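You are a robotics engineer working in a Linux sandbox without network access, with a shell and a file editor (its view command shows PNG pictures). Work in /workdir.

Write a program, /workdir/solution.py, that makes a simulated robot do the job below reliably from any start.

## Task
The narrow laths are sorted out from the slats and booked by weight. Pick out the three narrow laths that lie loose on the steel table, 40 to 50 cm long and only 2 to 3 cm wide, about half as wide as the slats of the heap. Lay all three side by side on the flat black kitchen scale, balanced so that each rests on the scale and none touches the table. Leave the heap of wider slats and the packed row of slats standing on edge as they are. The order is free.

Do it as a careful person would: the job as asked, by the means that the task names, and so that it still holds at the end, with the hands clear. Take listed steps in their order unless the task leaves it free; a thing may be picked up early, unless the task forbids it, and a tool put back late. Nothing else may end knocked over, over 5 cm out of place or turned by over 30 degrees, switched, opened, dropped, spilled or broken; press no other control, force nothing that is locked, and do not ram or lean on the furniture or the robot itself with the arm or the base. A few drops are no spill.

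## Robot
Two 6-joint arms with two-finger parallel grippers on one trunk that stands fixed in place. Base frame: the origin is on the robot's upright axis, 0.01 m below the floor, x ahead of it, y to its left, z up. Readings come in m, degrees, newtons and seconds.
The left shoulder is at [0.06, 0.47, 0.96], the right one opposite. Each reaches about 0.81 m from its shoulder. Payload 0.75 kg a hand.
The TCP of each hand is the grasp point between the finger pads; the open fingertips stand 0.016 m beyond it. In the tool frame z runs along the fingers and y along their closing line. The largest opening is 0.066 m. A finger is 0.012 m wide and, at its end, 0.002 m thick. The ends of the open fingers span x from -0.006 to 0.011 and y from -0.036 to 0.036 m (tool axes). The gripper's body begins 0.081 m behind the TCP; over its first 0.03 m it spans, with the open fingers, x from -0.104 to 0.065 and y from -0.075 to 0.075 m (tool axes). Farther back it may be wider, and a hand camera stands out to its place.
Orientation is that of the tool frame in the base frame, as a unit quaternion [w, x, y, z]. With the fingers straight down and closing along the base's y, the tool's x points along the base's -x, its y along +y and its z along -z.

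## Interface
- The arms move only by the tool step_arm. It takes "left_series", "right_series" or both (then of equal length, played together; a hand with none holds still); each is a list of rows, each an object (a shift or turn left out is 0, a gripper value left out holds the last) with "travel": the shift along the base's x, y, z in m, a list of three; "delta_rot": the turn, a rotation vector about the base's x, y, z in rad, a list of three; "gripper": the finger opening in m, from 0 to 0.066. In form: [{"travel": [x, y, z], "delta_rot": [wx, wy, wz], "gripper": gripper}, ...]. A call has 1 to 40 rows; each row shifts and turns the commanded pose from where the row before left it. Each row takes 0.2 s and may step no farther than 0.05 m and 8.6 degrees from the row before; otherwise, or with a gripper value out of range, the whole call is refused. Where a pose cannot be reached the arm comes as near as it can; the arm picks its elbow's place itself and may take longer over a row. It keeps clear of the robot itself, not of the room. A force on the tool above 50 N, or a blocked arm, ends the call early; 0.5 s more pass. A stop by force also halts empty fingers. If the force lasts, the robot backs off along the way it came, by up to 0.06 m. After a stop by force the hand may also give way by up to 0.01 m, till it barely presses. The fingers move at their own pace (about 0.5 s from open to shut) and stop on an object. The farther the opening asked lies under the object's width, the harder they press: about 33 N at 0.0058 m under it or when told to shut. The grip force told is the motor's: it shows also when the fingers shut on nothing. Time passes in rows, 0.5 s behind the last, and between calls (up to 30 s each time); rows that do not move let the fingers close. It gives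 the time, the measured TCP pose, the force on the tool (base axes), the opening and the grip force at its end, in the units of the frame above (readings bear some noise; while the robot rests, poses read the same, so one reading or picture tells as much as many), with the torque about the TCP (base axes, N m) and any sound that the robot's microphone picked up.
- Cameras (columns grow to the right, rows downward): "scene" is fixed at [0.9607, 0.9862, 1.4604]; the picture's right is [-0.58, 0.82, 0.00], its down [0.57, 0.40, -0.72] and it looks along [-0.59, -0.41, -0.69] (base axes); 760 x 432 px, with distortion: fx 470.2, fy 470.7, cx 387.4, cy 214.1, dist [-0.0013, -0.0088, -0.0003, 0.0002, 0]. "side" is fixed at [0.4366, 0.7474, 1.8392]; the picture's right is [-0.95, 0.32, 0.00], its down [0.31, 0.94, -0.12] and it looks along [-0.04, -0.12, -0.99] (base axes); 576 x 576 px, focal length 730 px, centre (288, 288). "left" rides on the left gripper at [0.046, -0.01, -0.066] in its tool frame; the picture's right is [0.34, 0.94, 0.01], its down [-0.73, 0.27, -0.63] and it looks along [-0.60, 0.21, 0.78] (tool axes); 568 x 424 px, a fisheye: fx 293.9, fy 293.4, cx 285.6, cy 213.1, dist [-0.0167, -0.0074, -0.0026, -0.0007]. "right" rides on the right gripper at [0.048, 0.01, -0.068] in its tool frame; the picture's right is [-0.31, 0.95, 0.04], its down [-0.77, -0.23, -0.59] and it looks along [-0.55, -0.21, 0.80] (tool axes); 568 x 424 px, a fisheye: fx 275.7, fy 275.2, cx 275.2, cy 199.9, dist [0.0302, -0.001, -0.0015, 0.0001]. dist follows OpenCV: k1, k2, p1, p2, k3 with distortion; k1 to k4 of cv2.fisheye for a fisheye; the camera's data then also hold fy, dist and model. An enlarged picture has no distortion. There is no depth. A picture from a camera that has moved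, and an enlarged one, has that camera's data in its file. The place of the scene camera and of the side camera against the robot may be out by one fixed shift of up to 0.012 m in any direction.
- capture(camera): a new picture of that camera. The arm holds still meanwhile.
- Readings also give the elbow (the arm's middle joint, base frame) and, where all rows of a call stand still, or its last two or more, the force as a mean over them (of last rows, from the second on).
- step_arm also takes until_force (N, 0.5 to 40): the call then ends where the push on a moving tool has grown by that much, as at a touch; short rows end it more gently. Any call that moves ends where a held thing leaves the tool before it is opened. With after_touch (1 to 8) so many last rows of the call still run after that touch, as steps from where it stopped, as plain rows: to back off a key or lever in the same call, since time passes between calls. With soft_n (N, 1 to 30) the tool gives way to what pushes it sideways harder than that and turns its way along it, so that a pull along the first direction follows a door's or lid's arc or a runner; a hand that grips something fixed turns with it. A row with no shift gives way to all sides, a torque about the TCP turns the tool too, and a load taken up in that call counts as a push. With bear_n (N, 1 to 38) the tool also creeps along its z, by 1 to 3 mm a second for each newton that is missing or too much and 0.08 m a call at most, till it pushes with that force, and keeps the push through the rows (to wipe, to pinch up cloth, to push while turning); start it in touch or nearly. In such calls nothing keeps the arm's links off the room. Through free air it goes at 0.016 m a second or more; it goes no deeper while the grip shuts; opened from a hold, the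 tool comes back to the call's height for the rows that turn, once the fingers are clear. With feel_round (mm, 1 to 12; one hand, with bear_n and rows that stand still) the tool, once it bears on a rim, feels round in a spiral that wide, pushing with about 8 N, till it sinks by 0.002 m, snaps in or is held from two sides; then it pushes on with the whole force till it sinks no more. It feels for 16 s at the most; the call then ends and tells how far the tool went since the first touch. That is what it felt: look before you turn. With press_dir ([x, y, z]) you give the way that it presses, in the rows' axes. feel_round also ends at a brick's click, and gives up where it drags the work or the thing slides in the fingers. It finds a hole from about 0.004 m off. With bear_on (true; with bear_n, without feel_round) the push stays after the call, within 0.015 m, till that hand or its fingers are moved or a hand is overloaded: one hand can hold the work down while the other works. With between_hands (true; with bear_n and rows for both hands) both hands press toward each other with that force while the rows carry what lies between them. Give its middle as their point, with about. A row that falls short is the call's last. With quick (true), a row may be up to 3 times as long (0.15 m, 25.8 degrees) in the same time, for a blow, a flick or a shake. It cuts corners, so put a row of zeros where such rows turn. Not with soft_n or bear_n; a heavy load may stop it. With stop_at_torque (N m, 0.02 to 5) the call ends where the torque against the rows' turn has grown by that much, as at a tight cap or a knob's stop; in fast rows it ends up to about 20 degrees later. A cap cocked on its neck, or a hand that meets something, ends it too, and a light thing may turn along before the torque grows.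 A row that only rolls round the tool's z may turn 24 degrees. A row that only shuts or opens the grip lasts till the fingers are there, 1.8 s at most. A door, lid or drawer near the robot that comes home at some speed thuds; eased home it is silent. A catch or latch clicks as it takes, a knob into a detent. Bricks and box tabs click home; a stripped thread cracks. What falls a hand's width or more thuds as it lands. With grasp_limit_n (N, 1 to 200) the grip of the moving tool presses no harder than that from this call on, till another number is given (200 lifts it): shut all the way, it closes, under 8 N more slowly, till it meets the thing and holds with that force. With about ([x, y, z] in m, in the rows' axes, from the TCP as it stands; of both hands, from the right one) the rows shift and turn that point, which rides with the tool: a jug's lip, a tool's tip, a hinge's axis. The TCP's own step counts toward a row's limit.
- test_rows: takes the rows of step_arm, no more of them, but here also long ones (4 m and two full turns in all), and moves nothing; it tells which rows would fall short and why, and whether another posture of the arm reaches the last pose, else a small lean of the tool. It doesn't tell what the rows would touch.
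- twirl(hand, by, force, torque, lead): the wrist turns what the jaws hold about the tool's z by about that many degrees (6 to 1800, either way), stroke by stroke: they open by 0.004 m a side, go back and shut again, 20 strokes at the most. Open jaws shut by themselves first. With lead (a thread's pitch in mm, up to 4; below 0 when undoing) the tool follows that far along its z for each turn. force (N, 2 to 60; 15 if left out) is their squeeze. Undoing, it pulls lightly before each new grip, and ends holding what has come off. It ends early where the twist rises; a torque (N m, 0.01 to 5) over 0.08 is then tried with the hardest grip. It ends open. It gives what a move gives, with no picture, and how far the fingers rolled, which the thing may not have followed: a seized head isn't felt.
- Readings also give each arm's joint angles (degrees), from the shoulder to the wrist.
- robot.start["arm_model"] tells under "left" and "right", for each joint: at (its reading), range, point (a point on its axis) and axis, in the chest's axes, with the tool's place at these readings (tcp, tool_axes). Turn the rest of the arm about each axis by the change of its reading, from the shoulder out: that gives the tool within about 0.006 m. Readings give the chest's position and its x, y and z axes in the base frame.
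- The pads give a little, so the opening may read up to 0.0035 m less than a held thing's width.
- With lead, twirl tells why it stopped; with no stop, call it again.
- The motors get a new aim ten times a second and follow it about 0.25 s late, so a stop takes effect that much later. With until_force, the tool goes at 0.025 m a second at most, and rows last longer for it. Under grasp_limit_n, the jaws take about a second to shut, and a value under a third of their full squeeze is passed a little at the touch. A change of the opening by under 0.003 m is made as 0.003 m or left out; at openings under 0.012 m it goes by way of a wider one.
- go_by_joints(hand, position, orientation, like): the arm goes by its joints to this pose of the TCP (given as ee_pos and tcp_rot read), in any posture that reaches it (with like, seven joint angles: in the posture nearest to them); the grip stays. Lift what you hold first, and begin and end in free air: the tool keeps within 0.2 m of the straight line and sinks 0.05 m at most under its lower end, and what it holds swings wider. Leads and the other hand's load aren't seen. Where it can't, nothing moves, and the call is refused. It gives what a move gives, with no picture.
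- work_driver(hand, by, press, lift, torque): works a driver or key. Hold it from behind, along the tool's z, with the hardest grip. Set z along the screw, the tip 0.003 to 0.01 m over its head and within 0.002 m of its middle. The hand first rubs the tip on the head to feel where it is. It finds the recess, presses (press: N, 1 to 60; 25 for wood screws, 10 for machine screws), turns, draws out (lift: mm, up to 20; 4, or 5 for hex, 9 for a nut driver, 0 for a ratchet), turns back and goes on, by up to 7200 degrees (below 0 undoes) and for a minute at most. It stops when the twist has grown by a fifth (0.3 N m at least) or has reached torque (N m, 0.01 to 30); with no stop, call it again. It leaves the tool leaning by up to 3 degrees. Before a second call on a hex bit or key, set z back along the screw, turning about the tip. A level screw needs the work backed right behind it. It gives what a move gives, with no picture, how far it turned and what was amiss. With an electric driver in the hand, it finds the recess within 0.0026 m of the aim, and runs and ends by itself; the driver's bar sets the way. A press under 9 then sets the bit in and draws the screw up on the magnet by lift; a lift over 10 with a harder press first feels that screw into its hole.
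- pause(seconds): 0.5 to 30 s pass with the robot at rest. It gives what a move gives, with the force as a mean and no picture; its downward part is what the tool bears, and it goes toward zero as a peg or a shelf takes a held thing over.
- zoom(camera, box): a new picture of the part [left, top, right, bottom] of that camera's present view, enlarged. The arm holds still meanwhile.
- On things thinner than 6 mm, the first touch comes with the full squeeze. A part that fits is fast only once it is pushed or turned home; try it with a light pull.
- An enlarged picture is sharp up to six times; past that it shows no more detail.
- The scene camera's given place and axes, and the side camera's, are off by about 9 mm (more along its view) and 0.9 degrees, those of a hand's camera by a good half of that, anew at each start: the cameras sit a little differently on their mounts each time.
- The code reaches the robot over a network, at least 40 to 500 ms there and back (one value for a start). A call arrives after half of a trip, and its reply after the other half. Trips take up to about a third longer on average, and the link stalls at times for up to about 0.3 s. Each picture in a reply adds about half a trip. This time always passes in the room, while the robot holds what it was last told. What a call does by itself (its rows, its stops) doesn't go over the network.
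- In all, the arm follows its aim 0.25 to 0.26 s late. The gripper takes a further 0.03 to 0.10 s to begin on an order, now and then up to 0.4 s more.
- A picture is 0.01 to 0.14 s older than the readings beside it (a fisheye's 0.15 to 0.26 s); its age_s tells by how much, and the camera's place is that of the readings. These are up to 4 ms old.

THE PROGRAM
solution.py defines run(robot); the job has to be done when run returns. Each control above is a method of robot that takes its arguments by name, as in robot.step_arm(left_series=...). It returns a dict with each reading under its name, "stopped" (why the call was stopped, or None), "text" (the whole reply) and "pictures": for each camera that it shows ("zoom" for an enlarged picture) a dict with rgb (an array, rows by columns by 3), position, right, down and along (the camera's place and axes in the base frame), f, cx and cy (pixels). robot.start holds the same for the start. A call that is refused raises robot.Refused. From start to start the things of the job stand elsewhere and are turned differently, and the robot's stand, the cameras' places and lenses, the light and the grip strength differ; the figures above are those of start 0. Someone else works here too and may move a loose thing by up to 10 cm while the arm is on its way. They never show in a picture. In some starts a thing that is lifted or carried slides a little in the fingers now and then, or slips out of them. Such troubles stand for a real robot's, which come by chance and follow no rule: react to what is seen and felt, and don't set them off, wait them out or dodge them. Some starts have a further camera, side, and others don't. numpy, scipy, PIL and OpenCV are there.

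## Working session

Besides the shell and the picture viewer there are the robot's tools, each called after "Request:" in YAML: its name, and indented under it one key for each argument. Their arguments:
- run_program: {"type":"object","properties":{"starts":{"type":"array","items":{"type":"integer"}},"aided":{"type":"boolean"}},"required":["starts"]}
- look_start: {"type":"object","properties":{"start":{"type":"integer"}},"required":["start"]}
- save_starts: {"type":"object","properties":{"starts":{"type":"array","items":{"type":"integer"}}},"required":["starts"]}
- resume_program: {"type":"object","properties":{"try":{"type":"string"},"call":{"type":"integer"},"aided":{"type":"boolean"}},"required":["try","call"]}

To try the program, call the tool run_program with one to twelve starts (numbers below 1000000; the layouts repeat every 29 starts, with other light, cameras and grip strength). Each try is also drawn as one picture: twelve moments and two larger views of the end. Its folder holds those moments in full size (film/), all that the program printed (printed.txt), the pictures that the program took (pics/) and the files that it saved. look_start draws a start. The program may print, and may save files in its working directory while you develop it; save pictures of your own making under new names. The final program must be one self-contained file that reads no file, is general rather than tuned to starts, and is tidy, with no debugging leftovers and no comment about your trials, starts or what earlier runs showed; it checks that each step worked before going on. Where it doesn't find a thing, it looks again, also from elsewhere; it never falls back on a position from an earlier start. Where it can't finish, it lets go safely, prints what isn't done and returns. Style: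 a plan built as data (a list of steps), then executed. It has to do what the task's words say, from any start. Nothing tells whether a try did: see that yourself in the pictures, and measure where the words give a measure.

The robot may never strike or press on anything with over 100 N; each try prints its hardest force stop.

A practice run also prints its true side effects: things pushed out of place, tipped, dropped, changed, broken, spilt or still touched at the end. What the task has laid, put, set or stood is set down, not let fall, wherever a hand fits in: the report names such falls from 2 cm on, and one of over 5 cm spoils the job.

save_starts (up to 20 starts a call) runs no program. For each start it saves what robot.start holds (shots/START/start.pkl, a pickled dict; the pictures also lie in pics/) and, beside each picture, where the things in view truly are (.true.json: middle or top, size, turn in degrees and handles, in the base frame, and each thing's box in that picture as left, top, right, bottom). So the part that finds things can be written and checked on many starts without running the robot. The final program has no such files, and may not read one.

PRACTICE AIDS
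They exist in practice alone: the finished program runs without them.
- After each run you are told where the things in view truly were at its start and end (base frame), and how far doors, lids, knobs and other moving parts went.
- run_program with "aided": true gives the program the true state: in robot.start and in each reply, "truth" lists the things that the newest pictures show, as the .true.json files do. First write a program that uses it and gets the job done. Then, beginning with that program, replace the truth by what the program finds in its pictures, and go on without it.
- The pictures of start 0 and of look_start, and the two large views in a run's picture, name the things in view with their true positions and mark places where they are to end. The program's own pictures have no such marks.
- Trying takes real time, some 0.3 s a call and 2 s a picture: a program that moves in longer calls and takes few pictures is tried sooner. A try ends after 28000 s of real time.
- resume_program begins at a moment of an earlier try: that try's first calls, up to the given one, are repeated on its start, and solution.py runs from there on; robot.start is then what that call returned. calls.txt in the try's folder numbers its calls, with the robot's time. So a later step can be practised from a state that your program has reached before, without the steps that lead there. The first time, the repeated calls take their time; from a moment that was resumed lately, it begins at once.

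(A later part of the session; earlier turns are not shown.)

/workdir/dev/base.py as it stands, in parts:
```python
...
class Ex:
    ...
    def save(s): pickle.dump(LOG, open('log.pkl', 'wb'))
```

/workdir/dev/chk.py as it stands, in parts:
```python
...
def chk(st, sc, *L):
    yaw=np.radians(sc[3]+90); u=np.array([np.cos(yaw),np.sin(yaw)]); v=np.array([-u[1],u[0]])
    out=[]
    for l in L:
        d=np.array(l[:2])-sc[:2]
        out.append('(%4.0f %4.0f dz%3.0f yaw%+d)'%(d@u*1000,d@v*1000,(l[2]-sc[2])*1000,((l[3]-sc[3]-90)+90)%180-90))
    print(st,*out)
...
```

View /workdir/dev/v.png

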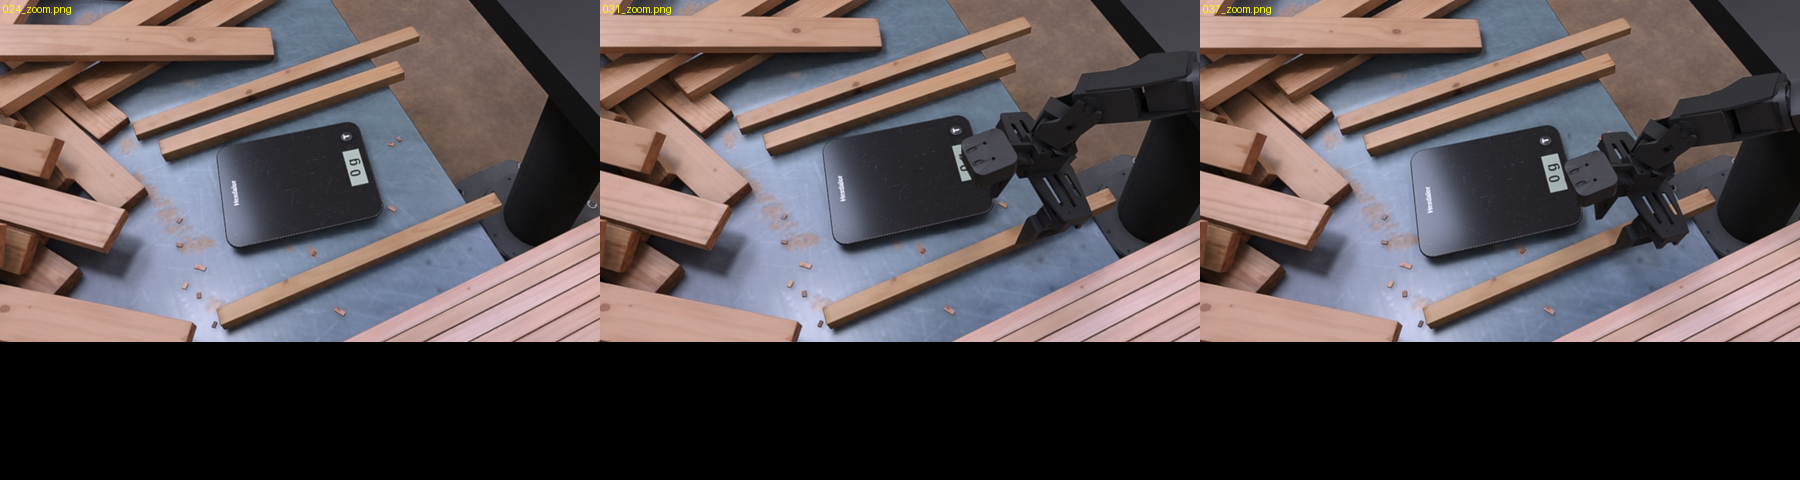

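Request:
run_program:
  starts: [114,115,116,117,118,132,4021,17733,250118,604457,777013,912346]

```text
start 114: the program ran to its end; ended at 190 s after 169 calls; force stops 0; side effects: none; picture: runs/021_start114/film.png
truly, at the start (base frame, m): narrow lath middle [0.587, 0.167, 0.798], turned 11.0 degrees; kitchen scale middle [0.607, 0.023, 0.797], turned -85.0 degrees; narrow lath middle [0.587, -0.117, 0.799], turned -2.0 degrees; narrow lath middle [0.558, -0.178, 0.796], turned -2.0 degrees; short wooden slat middle [0.438, 0.684, 0.914], turned 11.0 degrees; short wide slat middle [0.453, 0.631, 0.901], turned 11.0 degrees; stacked slat middle [0.519, 0.753, 0.866], turned -2.0 degrees; stacked slat middle [0.52, 0.638, 0.865], turned -2.0 degrees; stacked slat middle [0.527, 0.656, 0.865], turned -2.0 degrees; stacked slat middle [0.533, 0.734, 0.865], turned -2.0 degrees; stacked slat middle [0.539, 0.714, 0.866], turned -2.0 degrees; stacked slat middle [0.532, 0.772, 0.866], turned -2.0 degrees; stacked slat middle [0.547, 0.675, 0.865], turned -2.0 degrees; stacked slat middle [0.531, 0.792, 0.865], turned -2.0 degrees; stacked slat middle [0.551, 0.695, 0.865], turned -2.0 degrees; stacked slat middle [0.528, 0.579, 0.865], turned -2.0 degrees
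truly, at the end (base frame, m): narrow lath middle [0.58, 0.092, 0.816], turned 5.0 degrees; kitchen scale middle [0.608, 0.021, 0.797], turned -84.0 degrees; narrow lath middle [0.546, 0.041, 0.817], turned 6.0 degrees; narrow lath middle [0.55, -0.005, 0.814], turned 5.0 degrees; short wide slat middle [0.453, 0.631, 0.901], turned 11.0 degrees; short wooden slat middle [0.438, 0.684, 0.914], turned 11.0 degrees; stacked slat middle [0.513, 0.441, 0.866], turned -2.0 degrees; stacked slat middle [0.502, 0.382, 0.866], turned -2.0 degrees; stacked slat middle [0.515, 0.422, 0.866], turned -2.0 degrees; stacked slat middle [0.513, 0.402, 0.866], turned -2.0 degrees; stacked slat middle [0.489, 0.343, 0.866], turned -2.0 degrees; stacked slat middle [0.523, 0.539, 0.865], turned -2.0 degrees; stacked slat middle [0.539, 0.479, 0.866], turned -2.0 degrees; stacked slat middle [0.537, 0.499, 0.866], turned -2.0 degrees; stacked slat middle [0.517, 0.362, 0.866], turned -2.0 degrees; stacked slat middle [0.53, 0.559, 0.865], turned -2.0 degrees
truly, parts that move: kitchen scale tare button slides from 0 (shut) to 2 (open) mm: -0 at the start, -0 to -0 on the way, -0 at the end
The three laths lie side by side on the scale.

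start 115: the program ran to its end; ended at 241 s after 213 calls; force stops 0; side effects: none; picture: runs/021_start115/film.png
truly, at the start (base frame, m): narrow lath middle [0.557, 0.19, 0.797], turned -17.0 degrees; kitchen scale middle [0.58, 0.036, 0.796], turned -94.0 degrees; narrow lath middle [0.554, -0.105, 0.798], turned -4.0 degrees; narrow lath middle [0.52, -0.157, 0.795], turned -3.0 degrees; wood crumb middle [0.383, 0.012, 0.788], turned -57.0 degrees; kitchen scale tare button middle [0.49, -0.012, 0.806], slid to -0.0 (shut 0.0, open 0.002); stacked slat middle [0.475, 0.326, 0.866], turned -3.0 degrees; stacked slat middle [0.498, 0.305, 0.865], turned -3.0 degrees; stacked slat middle [0.481, 0.345, 0.865], turned -3.0 degrees; stacked slat middle [0.463, 0.366, 0.865], turned -3.0 degrees; wooden slat middle [0.582, -0.34, 0.806], turned 16.0 degrees; wood splinter middle [0.557, 0.142, 0.788], turned -48.0 degrees; stacked slat middle [0.501, 0.305, 0.813], turned -3.0 degrees; stacked slat middle [0.491, 0.385, 0.865], turned -3.0 degrees; stacked slat middle [0.477, 0.405, 0.865], turned -3.0 degrees; stacked slat middle [0.509, 0.324, 0.813], turned -3.0 degrees
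truly, at the end (base frame, m): narrow lath middle [0.564, 0.106, 0.815], turned -5.0 degrees; kitchen scale middle [0.58, 0.035, 0.796], turned -94.0 degrees; narrow lath middle [0.583, 0.059, 0.816], turned -5.0 degrees; narrow lath middle [0.517, 0.021, 0.813], turned -5.0 degrees; short wide slat middle [0.433, 0.655, 0.901], turned 10.0 degrees; stacked slat middle [0.489, 0.463, 0.866], turned -3.0 degrees; stacked slat middle [0.477, 0.405, 0.865], turned -3.0 degrees; stacked slat middle [0.491, 0.444, 0.866], turned -3.0 degrees; stacked slat middle [0.488, 0.424, 0.865], turned -3.0 degrees; stacked slat middle [0.463, 0.366, 0.865], turned -3.0 degrees; stacked slat middle [0.491, 0.385, 0.865], turned -3.0 degrees; short wooden slat middle [0.419, 0.708, 0.914], turned 10.0 degrees; stacked slat middle [0.515, 0.501, 0.865], turned -3.0 degrees; stacked slat middle [0.514, 0.521, 0.865], turned -3.0 degrees; stacked slat middle [0.481, 0.345, 0.865], turned -3.0 degrees; stacked slat middle [0.501, 0.561, 0.865], turned -3.0 degrees
truly, parts that move: kitchen scale tare button slides from 0 (shut) to 2 (open) mm: -0 at the start, -0 to -0 on the way, -0 at the end
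The three laths lie side by side on the scale.

start 116: the program ran to its end; ended at 161 s after 152 calls; force stops 0; side effects: none; picture: runs/021_start116/film.png
truly, at the start (base frame, m): narrow lath middle [0.298, 0.81, 0.801], turned 47.0 degrees; kitchen scale middle [0.445, 0.724, 0.798], turned -41.0 degrees; narrow lath middle [0.52, 0.636, 0.801], turned 49.0 degrees; narrow lath middle [0.558, 0.575, 0.798], turned 51.0 degrees; wood crumb middle [0.404, 0.595, 0.791], turned 3.0 degrees; kitchen scale tare button middle [0.43, 0.623, 0.809], slid to -0.0 (shut 0.0, open 0.002); wood crumb middle [0.268, 0.619, 0.791], turned 10.0 degrees; wood splinter middle [0.281, 0.711, 0.791], turned -65.0 degrees; wooden slat middle [0.743, 0.519, 0.809], turned 70.0 degrees
truly, at the end (base frame, m): narrow lath middle [0.385, 0.762, 0.818], turned 49.0 degrees; kitchen scale middle [0.445, 0.724, 0.798], turned -41.0 degrees; narrow lath middle [0.413, 0.725, 0.819], turned 48.0 degrees; narrow lath middle [0.421, 0.667, 0.816], turned 49.0 degrees; wood crumb middle [0.404, 0.595, 0.791], turned 3.0 degrees
truly, parts that move: kitchen scale tare button slides from 0 (shut) to 2 (open) mm: -0 at the start, -0 to -0 on the way, -0 at the end
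The three laths lie side by side on the scale.

start 117: the program ran to its end; ended at 258 s after 202 calls; force stops 0; side effects: none; picture: runs/021_start117/film.png
truly, at the start (base frame, m): narrow lath middle [0.562, 0.292, 0.782], turned -10.0 degrees; kitchen scale middle [0.585, 0.144, 0.781], turned -94.0 degrees; narrow lath middle [0.536, 0.01, 0.783], turned 0.0 degrees; narrow lath middle [0.536, -0.051, 0.78], turned -1.0 degrees; wood crumb middle [0.418, 0.201, 0.773], turned -31.0 degrees; wood crumb middle [0.447, 0.122, 0.773], turned -47.0 degrees; kitchen scale tare button middle [0.495, 0.094, 0.791], slid to -0.0 (shut 0.0, open 0.002); stacked slat middle [0.499, 0.41, 0.85], turned -1.0 degrees; stacked slat middle [0.475, 0.43, 0.851], turned -1.0 degrees; wood splinter middle [0.529, 0.254, 0.773], turned -83.0 degrees; stacked slat middle [0.48, 0.449, 0.85], turned -1.0 degrees; stacked slat middle [0.461, 0.47, 0.85], turned -1.0 degrees; stacked slat middle [0.502, 0.41, 0.798], turned -1.0 degrees; stacked slat middle [0.509, 0.429, 0.798], turned -1.0 degrees; stacked slat middle [0.489, 0.489, 0.85], turned -1.0 degrees; stacked slat middle [0.498, 0.449, 0.798], turned -1.0 degrees
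truly, at the end (base frame, m): narrow lath middle [0.57, 0.215, 0.8], turned -4.0 degrees; kitchen scale middle [0.585, 0.144, 0.781], turned -94.0 degrees; narrow lath middle [0.557, 0.17, 0.801], turned -4.0 degrees; narrow lath middle [0.536, 0.126, 0.798], turned -2.0 degrees; stacked slat middle [0.461, 0.47, 0.85], turned -1.0 degrees; stacked slat middle [0.474, 0.509, 0.85], turned -1.0 degrees; stacked slat middle [0.475, 0.43, 0.851], turned -1.0 degrees; stacked slat middle [0.48, 0.449, 0.85], turned -1.0 degrees; stacked slat middle [0.489, 0.489, 0.85], turned -1.0 degrees; stacked slat middle [0.484, 0.529, 0.85], turned -1.0 degrees; stacked slat middle [0.487, 0.548, 0.85], turned -1.0 degrees; stacked slat middle [0.484, 0.568, 0.85], turned -1.0 degrees; stacked slat middle [0.499, 0.41, 0.85], turned -1.0 degrees; stacked slat middle [0.509, 0.606, 0.85], turned -1.0 degrees; stacked slat middle [0.521, 0.586, 0.849], turned -1.0 degrees; stacked slat middle [0.479, 0.469, 0.798], turned -1.0 degrees
truly, parts that move: kitchen scale tare button slides from 0 (shut) to 2 (open) mm: -0 at the start, -0 to -0 on the way, -0 at the end
The three laths lie side by side on the scale.

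start 118: the program ran to its end; ended at 247 s after 196 calls; force stops 0; side effects: none; picture: runs/021_start118/film.png
truly, at the start (base frame, m): narrow lath middle [0.592, 0.24, 0.788], turned -9.0 degrees; kitchen scale middle [0.593, 0.11, 0.786], turned -87.0 degrees; narrow lath middle [0.553, -0.019, 0.789], turned 176.0 degrees; narrow lath middle [0.538, -0.083, 0.786], turned -5.0 degrees; wood crumb middle [0.416, 0.09, 0.779], turned -91.0 degrees; wood crumb middle [0.424, 0.09, 0.779], turned -83.0 degrees; stacked slat middle [0.531, 0.38, 0.856], turned -5.0 degrees; stacked slat middle [0.509, 0.401, 0.857], turned -5.0 degrees; wood splinter middle [0.529, 0.199, 0.779], turned -74.0 degrees; stacked slat middle [0.515, 0.42, 0.856], turned -5.0 degrees; kitchen scale tare button middle [0.51, 0.051, 0.797], slid to -0.0 (shut 0.0, open 0.002); stacked slat middle [0.498, 0.441, 0.855], turned -5.0 degrees; stacked slat middle [0.534, 0.379, 0.803], turned -5.0 degrees; stacked slat middle [0.542, 0.398, 0.803], turned -5.0 degrees; stacked slat middle [0.526, 0.459, 0.856], turned -5.0 degrees; stacked slat middle [0.533, 0.418, 0.803], turned -5.0 degrees
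truly, at the end (base frame, m): narrow lath middle [0.57, 0.176, 0.806], turned 3.0 degrees; kitchen scale middle [0.593, 0.11, 0.786], turned -87.0 degrees; narrow lath middle [0.592, 0.134, 0.807], turned -177.0 degrees; narrow lath middle [0.543, 0.086, 0.804], turned 4.0 degrees; stacked slat middle [0.498, 0.441, 0.855], turned -5.0 degrees; stacked slat middle [0.513, 0.48, 0.856], turned -5.0 degrees; stacked slat middle [0.509, 0.401, 0.857], turned -5.0 degrees; stacked slat middle [0.515, 0.42, 0.856], turned -5.0 degrees; stacked slat middle [0.524, 0.499, 0.856], turned -5.0 degrees; stacked slat middle [0.526, 0.459, 0.856], turned -5.0 degrees; stacked slat middle [0.528, 0.518, 0.856], turned -5.0 degrees; stacked slat middle [0.526, 0.538, 0.856], turned -5.0 degrees; stacked slat middle [0.531, 0.38, 0.856], turned -5.0 degrees; stacked slat middle [0.554, 0.575, 0.856], turned -5.0 degrees; stacked slat middle [0.565, 0.554, 0.855], turned -5.0 degrees; stacked slat middle [0.515, 0.44, 0.803], turned -5.0 degrees
truly, parts that move: kitchen scale tare button slides from 0 (shut) to 2 (open) mm: -0 at the start, -0 to -0 on the way, -0 at the end
The three laths lie side by side on the scale.

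start 132: the program ran to its end; ended at 270 s after 251 calls; force stops 0; side effects: none; picture: runs/021_start132/film.png
truly, at the start (base frame, m): narrow lath middle [0.56, 0.222, 0.798], turned 17.0 degrees; kitchen scale middle [0.592, 0.062, 0.796], turned -99.0 degrees; narrow lath middle [0.563, -0.078, 0.798], turned 1.0 degrees; narrow lath middle [0.542, -0.127, 0.796], turned 2.0 degrees; wood splinter middle [0.484, 0.145, 0.789], turned -46.0 degrees; kitchen scale tare button middle [0.499, 0.021, 0.806], slid to -0.0 (shut 0.0, open 0.002); stacked slat middle [0.481, 0.332, 0.865], turned 2.0 degrees; stacked slat middle [0.456, 0.351, 0.866], turned 2.0 degrees; stacked slat middle [0.46, 0.37, 0.866], turned 2.0 degrees; stacked slat middle [0.44, 0.389, 0.865], turned 2.0 degrees; stacked slat middle [0.484, 0.332, 0.813], turned 2.0 degrees; stacked slat middle [0.49, 0.351, 0.813], turned 2.0 degrees; stacked slat middle [0.478, 0.37, 0.813], turned 2.0 degrees; stacked slat middle [0.467, 0.41, 0.865], turned 2.0 degrees; stacked slat middle [0.458, 0.39, 0.813], turned 2.0 degrees; stacked slat middle [0.451, 0.43, 0.866], turned 2.0 degrees
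truly, at the end (base frame, m): narrow lath middle [0.594, 0.133, 0.816], turned -9.0 degrees; kitchen scale middle [0.592, 0.062, 0.796], turned -99.0 degrees; narrow lath middle [0.555, 0.096, 0.816], turned -9.0 degrees; narrow lath middle [0.53, 0.049, 0.814], turned -9.0 degrees; stacked slat middle [0.451, 0.43, 0.866], turned 2.0 degrees; stacked slat middle [0.458, 0.489, 0.866], turned 2.0 degrees; stacked slat middle [0.462, 0.469, 0.866], turned 2.0 degrees; stacked slat middle [0.46, 0.45, 0.866], turned 2.0 degrees; stacked slat middle [0.44, 0.389, 0.865], turned 2.0 degrees; stacked slat middle [0.467, 0.41, 0.865], turned 2.0 degrees; short wide slat middle [0.386, 0.674, 0.901], turned 14.0 degrees; stacked slat middle [0.46, 0.37, 0.866], turned 2.0 degrees; stacked slat middle [0.481, 0.528, 0.865], turned 2.0 degrees; stacked slat middle [0.456, 0.351, 0.866], turned 2.0 degrees; stacked slat middle [0.478, 0.548, 0.865], turned 2.0 degrees; stacked slat middle [0.494, 0.509, 0.865], turned 2.0 degrees
truly, parts that move: kitchen scale tare button slides from 0 (shut) to 2 (open) mm: -0 at the start, -0 to -0 on the way, -0 at the end
The three laths lie side by side on the scale.

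start 4021: the program ran to its end; ended at 192 s after 153 calls; force stops 0; side effects: none; picture: runs/021_start4021/film.png
truly, at the start (base frame, m): narrow lath middle [0.65, -0.359, 0.8], turned -51.0 degrees; kitchen scale middle [0.573, -0.486, 0.798], turned -127.0 degrees; narrow lath middle [0.484, -0.574, 0.801], turned -44.0 degrees; narrow lath middle [0.414, -0.608, 0.798], turned 141.0 degrees; kitchen scale tare button middle [0.471, -0.479, 0.808], slid to -0.0 (shut 0.0, open 0.002); wood splinter middle [0.552, -0.339, 0.791], turned -115.0 degrees; stacked slat middle [0.661, -0.178, 0.869], turned -38.0 degrees; stacked slat middle [0.668, -0.208, 0.867], turned -38.0 degrees; stacked slat middle [0.674, -0.138, 0.867], turned -38.0 degrees; stacked slat middle [0.676, -0.166, 0.868], turned -38.0 degrees; stacked slat middle [0.67, -0.21, 0.815], turned -38.0 degrees; wooden slat middle [0.368, -0.785, 0.809], turned -19.0 degrees; stacked slat middle [0.707, -0.114, 0.868], turned -38.0 degrees; stacked slat middle [0.687, -0.149, 0.815], turned -38.0 degrees; stacked slat middle [0.707, -0.139, 0.868], turned -38.0 degrees; stacked slat middle [0.691, -0.177, 0.815], turned -38.0 degrees
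truly, at the end (base frame, m): narrow lath middle [0.613, -0.432, 0.818], turned -36.0 degrees; kitchen scale middle [0.573, -0.486, 0.798], turned -127.0 degrees; narrow lath middle [0.571, -0.453, 0.819], turned -37.0 degrees; narrow lath middle [0.514, -0.467, 0.816], turned 143.0 degrees; kitchen scale tare button middle [0.471, -0.478, 0.808], slid to -0.0 (shut 0.0, open 0.002)
truly, parts that move: kitchen scale tare button slides from 0 (shut) to 2 (open) mm: -0 at the start, -0 to -0 on the way, -0 at the end
The three laths lie side by side on the scale.

start 17733: the program ran to its end; ended at 291 s after 241 calls; force stops 0; side effects: none; picture: runs/021_start17733/film.png
truly, at the start (base frame, m): narrow lath middle [0.608, 0.224, 0.784], turned -7.0 degrees; kitchen scale middle [0.619, 0.077, 0.782], turned -90.0 degrees; narrow lath middle [0.595, -0.063, 0.784], turned 2.0 degrees; narrow lath middle [0.584, -0.11, 0.782], turned 1.0 degrees; stacked slat middle [0.5, 0.367, 0.852], turned 1.0 degrees; stacked slat middle [0.525, 0.349, 0.851], turned 1.0 degrees; stacked slat middle [0.504, 0.387, 0.852], turned 1.0 degrees; stacked slat middle [0.485, 0.406, 0.851], turned 1.0 degrees; stacked slat middle [0.528, 0.349, 0.799], turned 1.0 degrees; stacked slat middle [0.511, 0.427, 0.851], turned 1.0 degrees; stacked slat middle [0.534, 0.368, 0.799], turned 1.0 degrees; stacked slat middle [0.495, 0.446, 0.852], turned 1.0 degrees; stacked slat middle [0.523, 0.387, 0.799], turned 1.0 degrees; stacked slat middle [0.502, 0.407, 0.799], turned 1.0 degrees; wood splinter middle [0.532, 0.171, 0.775], turned -81.0 degrees; stacked slat middle [0.505, 0.466, 0.852], turned 1.0 degrees
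truly, at the end (base frame, m): narrow lath middle [0.611, 0.145, 0.802], turned 0.0 degrees; kitchen scale middle [0.619, 0.077, 0.782], turned -90.0 degrees; narrow lath middle [0.618, 0.101, 0.802], turned -1.0 degrees; narrow lath middle [0.56, 0.057, 0.8], turned 0.0 degrees; stacked slat middle [0.485, 0.406, 0.851], turned 1.0 degrees; stacked slat middle [0.495, 0.446, 0.852], turned 1.0 degrees; stacked slat middle [0.505, 0.466, 0.852], turned 1.0 degrees; stacked slat middle [0.502, 0.505, 0.852], turned 1.0 degrees; stacked slat middle [0.506, 0.486, 0.852], turned 1.0 degrees; stacked slat middle [0.511, 0.427, 0.851], turned 1.0 degrees; stacked slat middle [0.504, 0.387, 0.852], turned 1.0 degrees; short wide slat middle [0.432, 0.691, 0.887], turned 14.0 degrees; stacked slat middle [0.5, 0.367, 0.852], turned 1.0 degrees; stacked slat middle [0.526, 0.545, 0.851], turned 1.0 degrees; stacked slat middle [0.523, 0.565, 0.851], turned 1.0 degrees; stacked slat middle [0.539, 0.525, 0.851], turned 1.0 degrees
truly, parts that move: kitchen scale tare button slides from 0 (shut) to 2 (open) mm: -0 at the start, -0 to -0 on the way, -0 at the end
The three laths lie side by side on the scale.

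start 250118: the program ran to its end; ended at 266 s after 245 calls; force stops 0; side effects: none; picture: runs/021_start250118/film.png
truly, at the start (base frame, m): narrow lath middle [0.574, 0.177, 0.791], turned 0.0 degrees; kitchen scale middle [0.619, 0.031, 0.789], turned -100.0 degrees; narrow lath middle [0.586, -0.102, 0.791], turned 0.0 degrees; narrow lath middle [0.569, -0.164, 0.789], turned 1.0 degrees; stacked slat middle [0.484, 0.314, 0.859], turned 1.0 degrees; stacked slat middle [0.509, 0.295, 0.858], turned 1.0 degrees; stacked slat middle [0.488, 0.333, 0.858], turned 1.0 degrees; stacked slat middle [0.469, 0.353, 0.858], turned 1.0 degrees; stacked slat middle [0.495, 0.373, 0.858], turned 1.0 degrees; stacked slat middle [0.512, 0.295, 0.806], turned 1.0 degrees; stacked slat middle [0.479, 0.393, 0.858], turned 1.0 degrees; wood splinter middle [0.51, 0.122, 0.781], turned -58.0 degrees; wood crumb middle [0.448, 0.018, 0.781], turned -87.0 degrees; stacked slat middle [0.518, 0.314, 0.806], turned 1.0 degrees; kitchen scale tare button middle [0.525, -0.008, 0.799], slid to -0.0 (shut 0.0, open 0.002); stacked slat middle [0.507, 0.333, 0.806], turned 1.0 degrees
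truly, at the end (base frame, m): narrow lath middle [0.593, 0.108, 0.809], turned -11.0 degrees; kitchen scale middle [0.619, 0.031, 0.789], turned -100.0 degrees; narrow lath middle [0.584, 0.066, 0.809], turned -10.0 degrees; narrow lath middle [0.559, 0.023, 0.807], turned -8.0 degrees; short wide slat middle [0.415, 0.638, 0.894], turned 14.0 degrees; short wooden slat middle [0.397, 0.69, 0.907], turned 14.0 degrees; stacked slat middle [0.486, 0.452, 0.859], turned 1.0 degrees; stacked slat middle [0.49, 0.433, 0.859], turned 1.0 degrees; stacked slat middle [0.479, 0.393, 0.858], turned 1.0 degrees; stacked slat middle [0.489, 0.413, 0.859], turned 1.0 degrees; stacked slat middle [0.469, 0.353, 0.858], turned 1.0 degrees; stacked slat middle [0.491, 0.551, 0.858], turned 1.0 degrees; stacked slat middle [0.51, 0.491, 0.858], turned 1.0 degrees; stacked slat middle [0.507, 0.511, 0.858], turned 1.0 degrees; stacked slat middle [0.495, 0.373, 0.858], turned 1.0 degrees; stacked slat middle [0.496, 0.571, 0.858], turned 1.0 degrees
truly, parts that move: kitchen scale tare button slides from 0 (shut) to 2 (open) mm: -0 at the start, -0 to -0 on the way, -0 at the end
The three laths lie side by side on the scale.

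start 604457: the program ran to its end; ended at 195 s after 165 calls; force stops 0; side effects: none; picture: runs/021_start604457/film.png
truly, at the start (base frame, m): narrow lath middle [0.575, 0.144, 0.795], turned 13.0 degrees; kitchen scale middle [0.572, -0.009, 0.794], turned -90.0 degrees; narrow lath middle [0.54, -0.141, 0.796], turned -4.0 degrees; narrow lath middle [0.513, -0.188, 0.793], turned -5.0 degrees; kitchen scale tare button middle [0.486, -0.063, 0.804], slid to -0.0 (shut 0.0, open 0.002); wood crumb middle [0.449, 0.001, 0.786], turned -102.0 degrees; wood crumb middle [0.406, 0.052, 0.786], turned -99.0 degrees; stacked slat middle [0.48, 0.296, 0.864], turned -5.0 degrees; stacked slat middle [0.503, 0.275, 0.863], turned -5.0 degrees; stacked slat middle [0.486, 0.315, 0.863], turned -5.0 degrees; stacked slat middle [0.469, 0.336, 0.863], turned -5.0 degrees; wooden slat middle [0.57, -0.372, 0.804], turned 14.0 degrees; stacked slat middle [0.506, 0.274, 0.811], turned -5.0 degrees; wood splinter middle [0.565, 0.097, 0.786], turned -29.0 degrees; stacked slat middle [0.514, 0.293, 0.811], turned -5.0 degrees; stacked slat middle [0.497, 0.354, 0.863], turned -5.0 degrees
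truly, at the end (base frame, m): narrow lath middle [0.567, 0.059, 0.813], turned 0.0 degrees; kitchen scale middle [0.572, -0.01, 0.794], turned -90.0 degrees; narrow lath middle [0.535, 0.017, 0.814], turned 0.0 degrees; narrow lath middle [0.517, -0.028, 0.811], turned 0.0 degrees; stacked slat middle [0.497, 0.433, 0.863], turned -5.0 degrees; stacked slat middle [0.499, 0.413, 0.863], turned -5.0 degrees; stacked slat middle [0.484, 0.375, 0.863], turned -5.0 degrees; stacked slat middle [0.495, 0.394, 0.863], turned -5.0 degrees; stacked slat middle [0.469, 0.336, 0.863], turned -5.0 degrees; stacked slat middle [0.512, 0.531, 0.862], turned -5.0 degrees; stacked slat middle [0.525, 0.47, 0.863], turned -5.0 degrees; stacked slat middle [0.524, 0.49, 0.863], turned -5.0 degrees; stacked slat middle [0.497, 0.354, 0.863], turned -5.0 degrees; stacked slat middle [0.536, 0.449, 0.862], turned -5.0 degrees; stacked slat middle [0.541, 0.509, 0.862], turned -5.0 degrees; stacked slat middle [0.486, 0.315, 0.863], turned -5.0 degrees
truly, parts that move: kitchen scale tare button slides from 0 (shut) to 2 (open) mm: -0 at the start, -0 to -0 on the way, -0 at the end
The three laths lie side by side on the scale.

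start 777013: the program ran to its end; ended at 300 s after 249 calls; force stops 0; side effects: none; picture: runs/021_start777013/film.png
truly, at the start (base frame, m): narrow lath middle [0.56, 0.222, 0.798], turned 17.0 degrees; kitchen scale middle [0.592, 0.062, 0.796], turned -99.0 degrees; narrow lath middle [0.563, -0.078, 0.798], turned 1.0 degrees; narrow lath middle [0.542, -0.127, 0.796], turned 2.0 degrees; short wooden slat middle [0.368, 0.726, 0.914], turned 14.0 degrees; short wide slat middle [0.387, 0.674, 0.901], turned 14.0 degrees; stacked slat middle [0.453, 0.685, 0.865], turned 2.0 degrees; stacked slat middle [0.458, 0.704, 0.865], turned 2.0 degrees; stacked slat middle [0.444, 0.801, 0.865], turned 2.0 degrees; stacked slat middle [0.467, 0.763, 0.865], turned 2.0 degrees; stacked slat middle [0.459, 0.782, 0.865], turned 2.0 degrees; stacked slat middle [0.477, 0.725, 0.865], turned 2.0 degrees; stacked slat middle [0.479, 0.744, 0.865], turned 2.0 degrees; stacked slat middle [0.465, 0.627, 0.865], turned 2.0 degrees; stacked slat middle [0.484, 0.666, 0.865], turned 2.0 degrees; stacked slat middle [0.456, 0.821, 0.865], turned 2.0 degrees
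truly, at the end (base frame, m): narrow lath middle [0.592, 0.133, 0.816], turned -9.0 degrees; kitchen scale middle [0.592, 0.062, 0.796], turned -99.0 degrees; narrow lath middle [0.566, 0.092, 0.816], turned -9.0 degrees; narrow lath middle [0.528, 0.051, 0.814], turned -9.0 degrees; stacked slat middle [0.451, 0.43, 0.866], turned 2.0 degrees; stacked slat middle [0.458, 0.489, 0.866], turned 2.0 degrees; stacked slat middle [0.462, 0.469, 0.866], turned 2.0 degrees; stacked slat middle [0.46, 0.45, 0.866], turned 2.0 degrees; stacked slat middle [0.44, 0.389, 0.865], turned 2.0 degrees; stacked slat middle [0.467, 0.41, 0.865], turned 2.0 degrees; short wide slat middle [0.387, 0.674, 0.901], turned 14.0 degrees; stacked slat middle [0.46, 0.37, 0.866], turned 2.0 degrees; stacked slat middle [0.481, 0.528, 0.865], turned 2.0 degrees; stacked slat middle [0.478, 0.548, 0.865], turned 2.0 degrees; stacked slat middle [0.456, 0.35, 0.866], turned 2.0 degrees; stacked slat middle [0.494, 0.509, 0.865], turned 2.0 degrees
truly, parts that move: kitchen scale tare button slides from 0 (shut) to 2 (open) mm: -0 at the start, -0 to -0 on the way, -0 at the end
The three laths lie side by side on the scale.

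start 912346: the program ran to its end; ended at 301 s after 207 calls; force stops 0; side effects: none; picture: runs/021_start912346/film.png
truly, at the start (base frame, m): narrow lath middle [0.562, 0.203, 0.782], turned -17.0 degrees; kitchen scale middle [0.578, 0.032, 0.78], turned -95.0 degrees; narrow lath middle [0.548, -0.088, 0.782], turned 176.0 degrees; narrow lath middle [0.528, -0.147, 0.78], turned -2.0 degrees; wood crumb middle [0.431, 0.057, 0.773], turned -86.0 degrees; wood crumb middle [0.462, 0.053, 0.773], turned -98.0 degrees; stacked slat middle [0.471, 0.335, 0.85], turned -2.0 degrees; stacked slat middle [0.495, 0.315, 0.849], turned -2.0 degrees; kitchen scale tare button middle [0.487, -0.016, 0.79], slid to -0.0 (shut 0.0, open 0.002); stacked slat middle [0.476, 0.354, 0.85], turned -2.0 degrees; stacked slat middle [0.458, 0.375, 0.849], turned -2.0 degrees; wood splinter middle [0.553, 0.155, 0.773], turned -21.0 degrees; stacked slat middle [0.498, 0.315, 0.797], turned -2.0 degrees; stacked slat middle [0.505, 0.334, 0.797], turned -2.0 degrees; stacked slat middle [0.486, 0.394, 0.849], turned -2.0 degrees; stacked slat middle [0.495, 0.353, 0.797], turned -2.0 degrees
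truly, at the end (base frame, m): narrow lath middle [0.573, 0.102, 0.8], turned -5.0 degrees; kitchen scale middle [0.578, 0.032, 0.78], turned -95.0 degrees; narrow lath middle [0.57, 0.059, 0.8], turned 175.0 degrees; narrow lath middle [0.517, 0.018, 0.798], turned -5.0 degrees; stacked slat middle [0.482, 0.473, 0.85], turned -2.0 degrees; stacked slat middle [0.471, 0.414, 0.85], turned -2.0 degrees; stacked slat middle [0.484, 0.453, 0.85], turned -2.0 degrees; stacked slat middle [0.482, 0.433, 0.85], turned -2.0 degrees; stacked slat middle [0.458, 0.375, 0.849], turned -2.0 degrees; stacked slat middle [0.486, 0.394, 0.849], turned -2.0 degrees; stacked slat middle [0.507, 0.511, 0.849], turned -2.0 degrees; stacked slat middle [0.476, 0.354, 0.85], turned -2.0 degrees; stacked slat middle [0.506, 0.531, 0.849], turned -2.0 degrees; stacked slat middle [0.492, 0.571, 0.849], turned -2.0 degrees; stacked slat middle [0.471, 0.335, 0.85], turned -2.0 degrees; stacked slat middle [0.519, 0.491, 0.849], turned -2.0 degrees
truly, parts that move: kitchen scale tare button slides from 0 (shut) to 2 (open) mm: -0 at the start, -0 to -0 on the way, -0 at the end
The three laths lie side by side on the scale.
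```

```bash
cd /workdir; python - <<'EOF'
import sys; sys.path.insert(0,'dev')
from chk import chk
chk(114,(.608,.021,.797,-84),(.58,.092,.816,5),(.546,.041,.817,6),(.55,-.005,.814,5))
chk(115,(.58,.035,.796,-94),(.564,.106,.815,-5),(.583,.059,.816,-5),(.517,.021,.813,-5))
chk(116,(.445,.724,.798,-41),(.385,.762,.818,49),(.413,.725,.819,48),(.421,.667,.816,49))
chk(117,(.585,.144,.781,-94),(.57,.215,.8,-4),(.557,.17,.801,-4),(.536,.126,.798,-2))
chk(118,(.593,.11,.786,-87),(.57,.176,.806,3),(.592,.134,.807,-177),(.543,.086,.804,4))
chk(132,(.592,.062,.796,-99),(.594,.133,.816,-9),(.555,.096,.816,-9),(.53,.049,.814,-9))
chk(4021,(.573,-.486,.798,-127),(.613,-.432,.818,-36),(.571,-.453,.819,-37),(.514,-.467,.816,143))
chk(17733,(.619,.077,.782,-90),(.611,.145,.802,0),(.618,.101,.802,-1),(.56,.057,.8,0))
chk(250118,(.619,.031,.789,-100),(.593,.108,.809,-11),(.584,.066,.809,-10),(.559,.023,.807,-8))
chk(604457,(.572,-.01,.794,-90),(.567,.059,.813,0),(.535,.017,.814,0),(.517,-.028,.811,0))
chk(777013,(.592,.062,.796,-99),(.592,.133,.816,-9),(.566,.092,.816,-9),(.528,.051,.814,-9))
chk(912346,(.578,.032,.78,-95),(.573,.102,.8,-5),(.57,.059,.8,175),(.517,.018,.798,-5))
import glob
from PIL import Image, ImageDraw
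R=sorted(glob.glob('runs/019_*')+glob.glob('runs/020_*')+glob.glob('runs/021_*'))
S=[int(r.split('start')[1]) for r in R if glob.glob(r+'/film/*.png')]
print(len(S),'tries;',len({s%29 for s in S}),'layouts')
W=Image.new('RGB',(1920,810))
for i,r in enumerate(sorted(glob.glob('runs/021_*'))):
    im=Image.open(sorted(glob.glob(r+'/film/*.png'))[-1]).convert('RGB').resize((480,270))
    ImageDraw.Draw(im).text((3,14),r.split('_')[1],fill='yellow'); W.paste(im,(i%4*480,i//4*270))
W.save('dev/ends021.png')
EOF
md5sum solution.py runs/019_start90/solution.py runs/021_start912346/solution.py
cat runs/019_*/printed.txt runs/020_*/printed.txt runs/021_*/printed.txt | sort | uniq -c
grep -nE "open\(|pickle|truth|INJECT|debug" solution.py; grep -n "print(" solution.py
```

```text
114 ( -20   74 dz 19 yaw-1) ( -60   26 dz 20 yaw+0) ( -60  -20 dz 17 yaw-1)
115 ( -21   70 dz 19 yaw-1) (   1   24 dz 20 yaw-1) ( -62  -18 dz 17 yaw-1)
116 ( -11   70 dz 20 yaw+0) ( -20   25 dz 21 yaw-1) ( -59  -19 dz 18 yaw+0)
117 ( -20   70 dz 19 yaw+0) ( -30   24 dz 20 yaw+0) ( -48  -21 dz 17 yaw+2)
118 ( -20   67 dz 20 yaw+0) (   0   24 dz 21 yaw+0) ( -51  -21 dz 18 yaw+1)
132 (  -9   70 dz 20 yaw+0) ( -42   28 dz 20 yaw+0) ( -59  -23 dz 18 yaw+0)
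4021 (  -1   67 dz 20 yaw+1) ( -21   25 dz 21 yaw+0) ( -59  -20 dz 18 yaw+0)
17733 (  -8   68 dz 20 yaw+0) (  -1   24 dz 20 yaw-1) ( -59  -20 dz 18 yaw+0)
250118 ( -39   71 dz 20 yaw-1) ( -41   28 dz 20 yaw+0) ( -58  -18 dz 18 yaw+2)
604457 (  -5   69 dz 19 yaw+0) ( -37   27 dz 20 yaw+0) ( -55  -18 dz 17 yaw+0)
777013 ( -11   70 dz 20 yaw+0) ( -30   26 dz 20 yaw+0) ( -61  -21 dz 18 yaw+0)
912346 ( -11   69 dz 20 yaw+0) ( -10   26 dz 20 yaw+0) ( -60  -19 dz 18 yaw+0)
35 tries; 29 layouts
6e6282bc8175c0d6f7e0bd2d5b69293a  solution.py
6e6282bc8175c0d6f7e0bd2d5b69293a  runs/019_start90/solution.py
6e6282bc8175c0d6f7e0bd2d5b69293a  runs/021_start912346/solution.py
      1 Setback at hover: the place is no longer free
     35 The three laths lie side by side on the scale.
1407:        print("Not done: " + "; ".join(self.undone()) if self.undone() else "The three laths lie side by side on the scale.")
1421:                print(f"Setback at {step.action}: {setback}")
1703:                print(f"Not put back: {setback}")
```

View /workdir/dev/ends021.png

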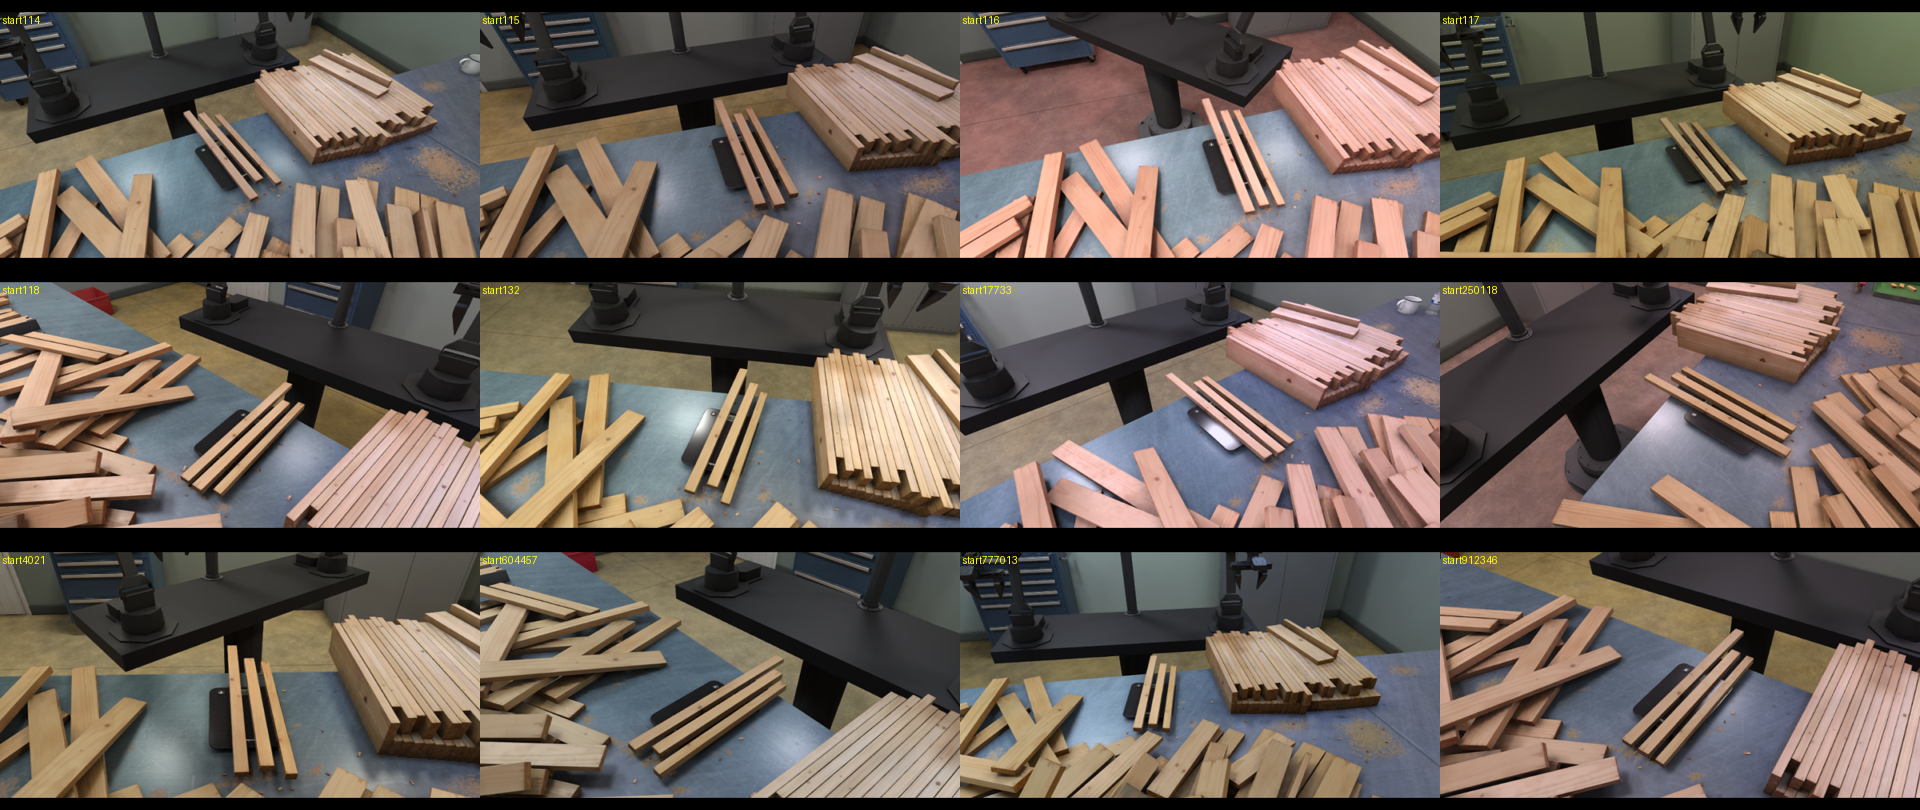

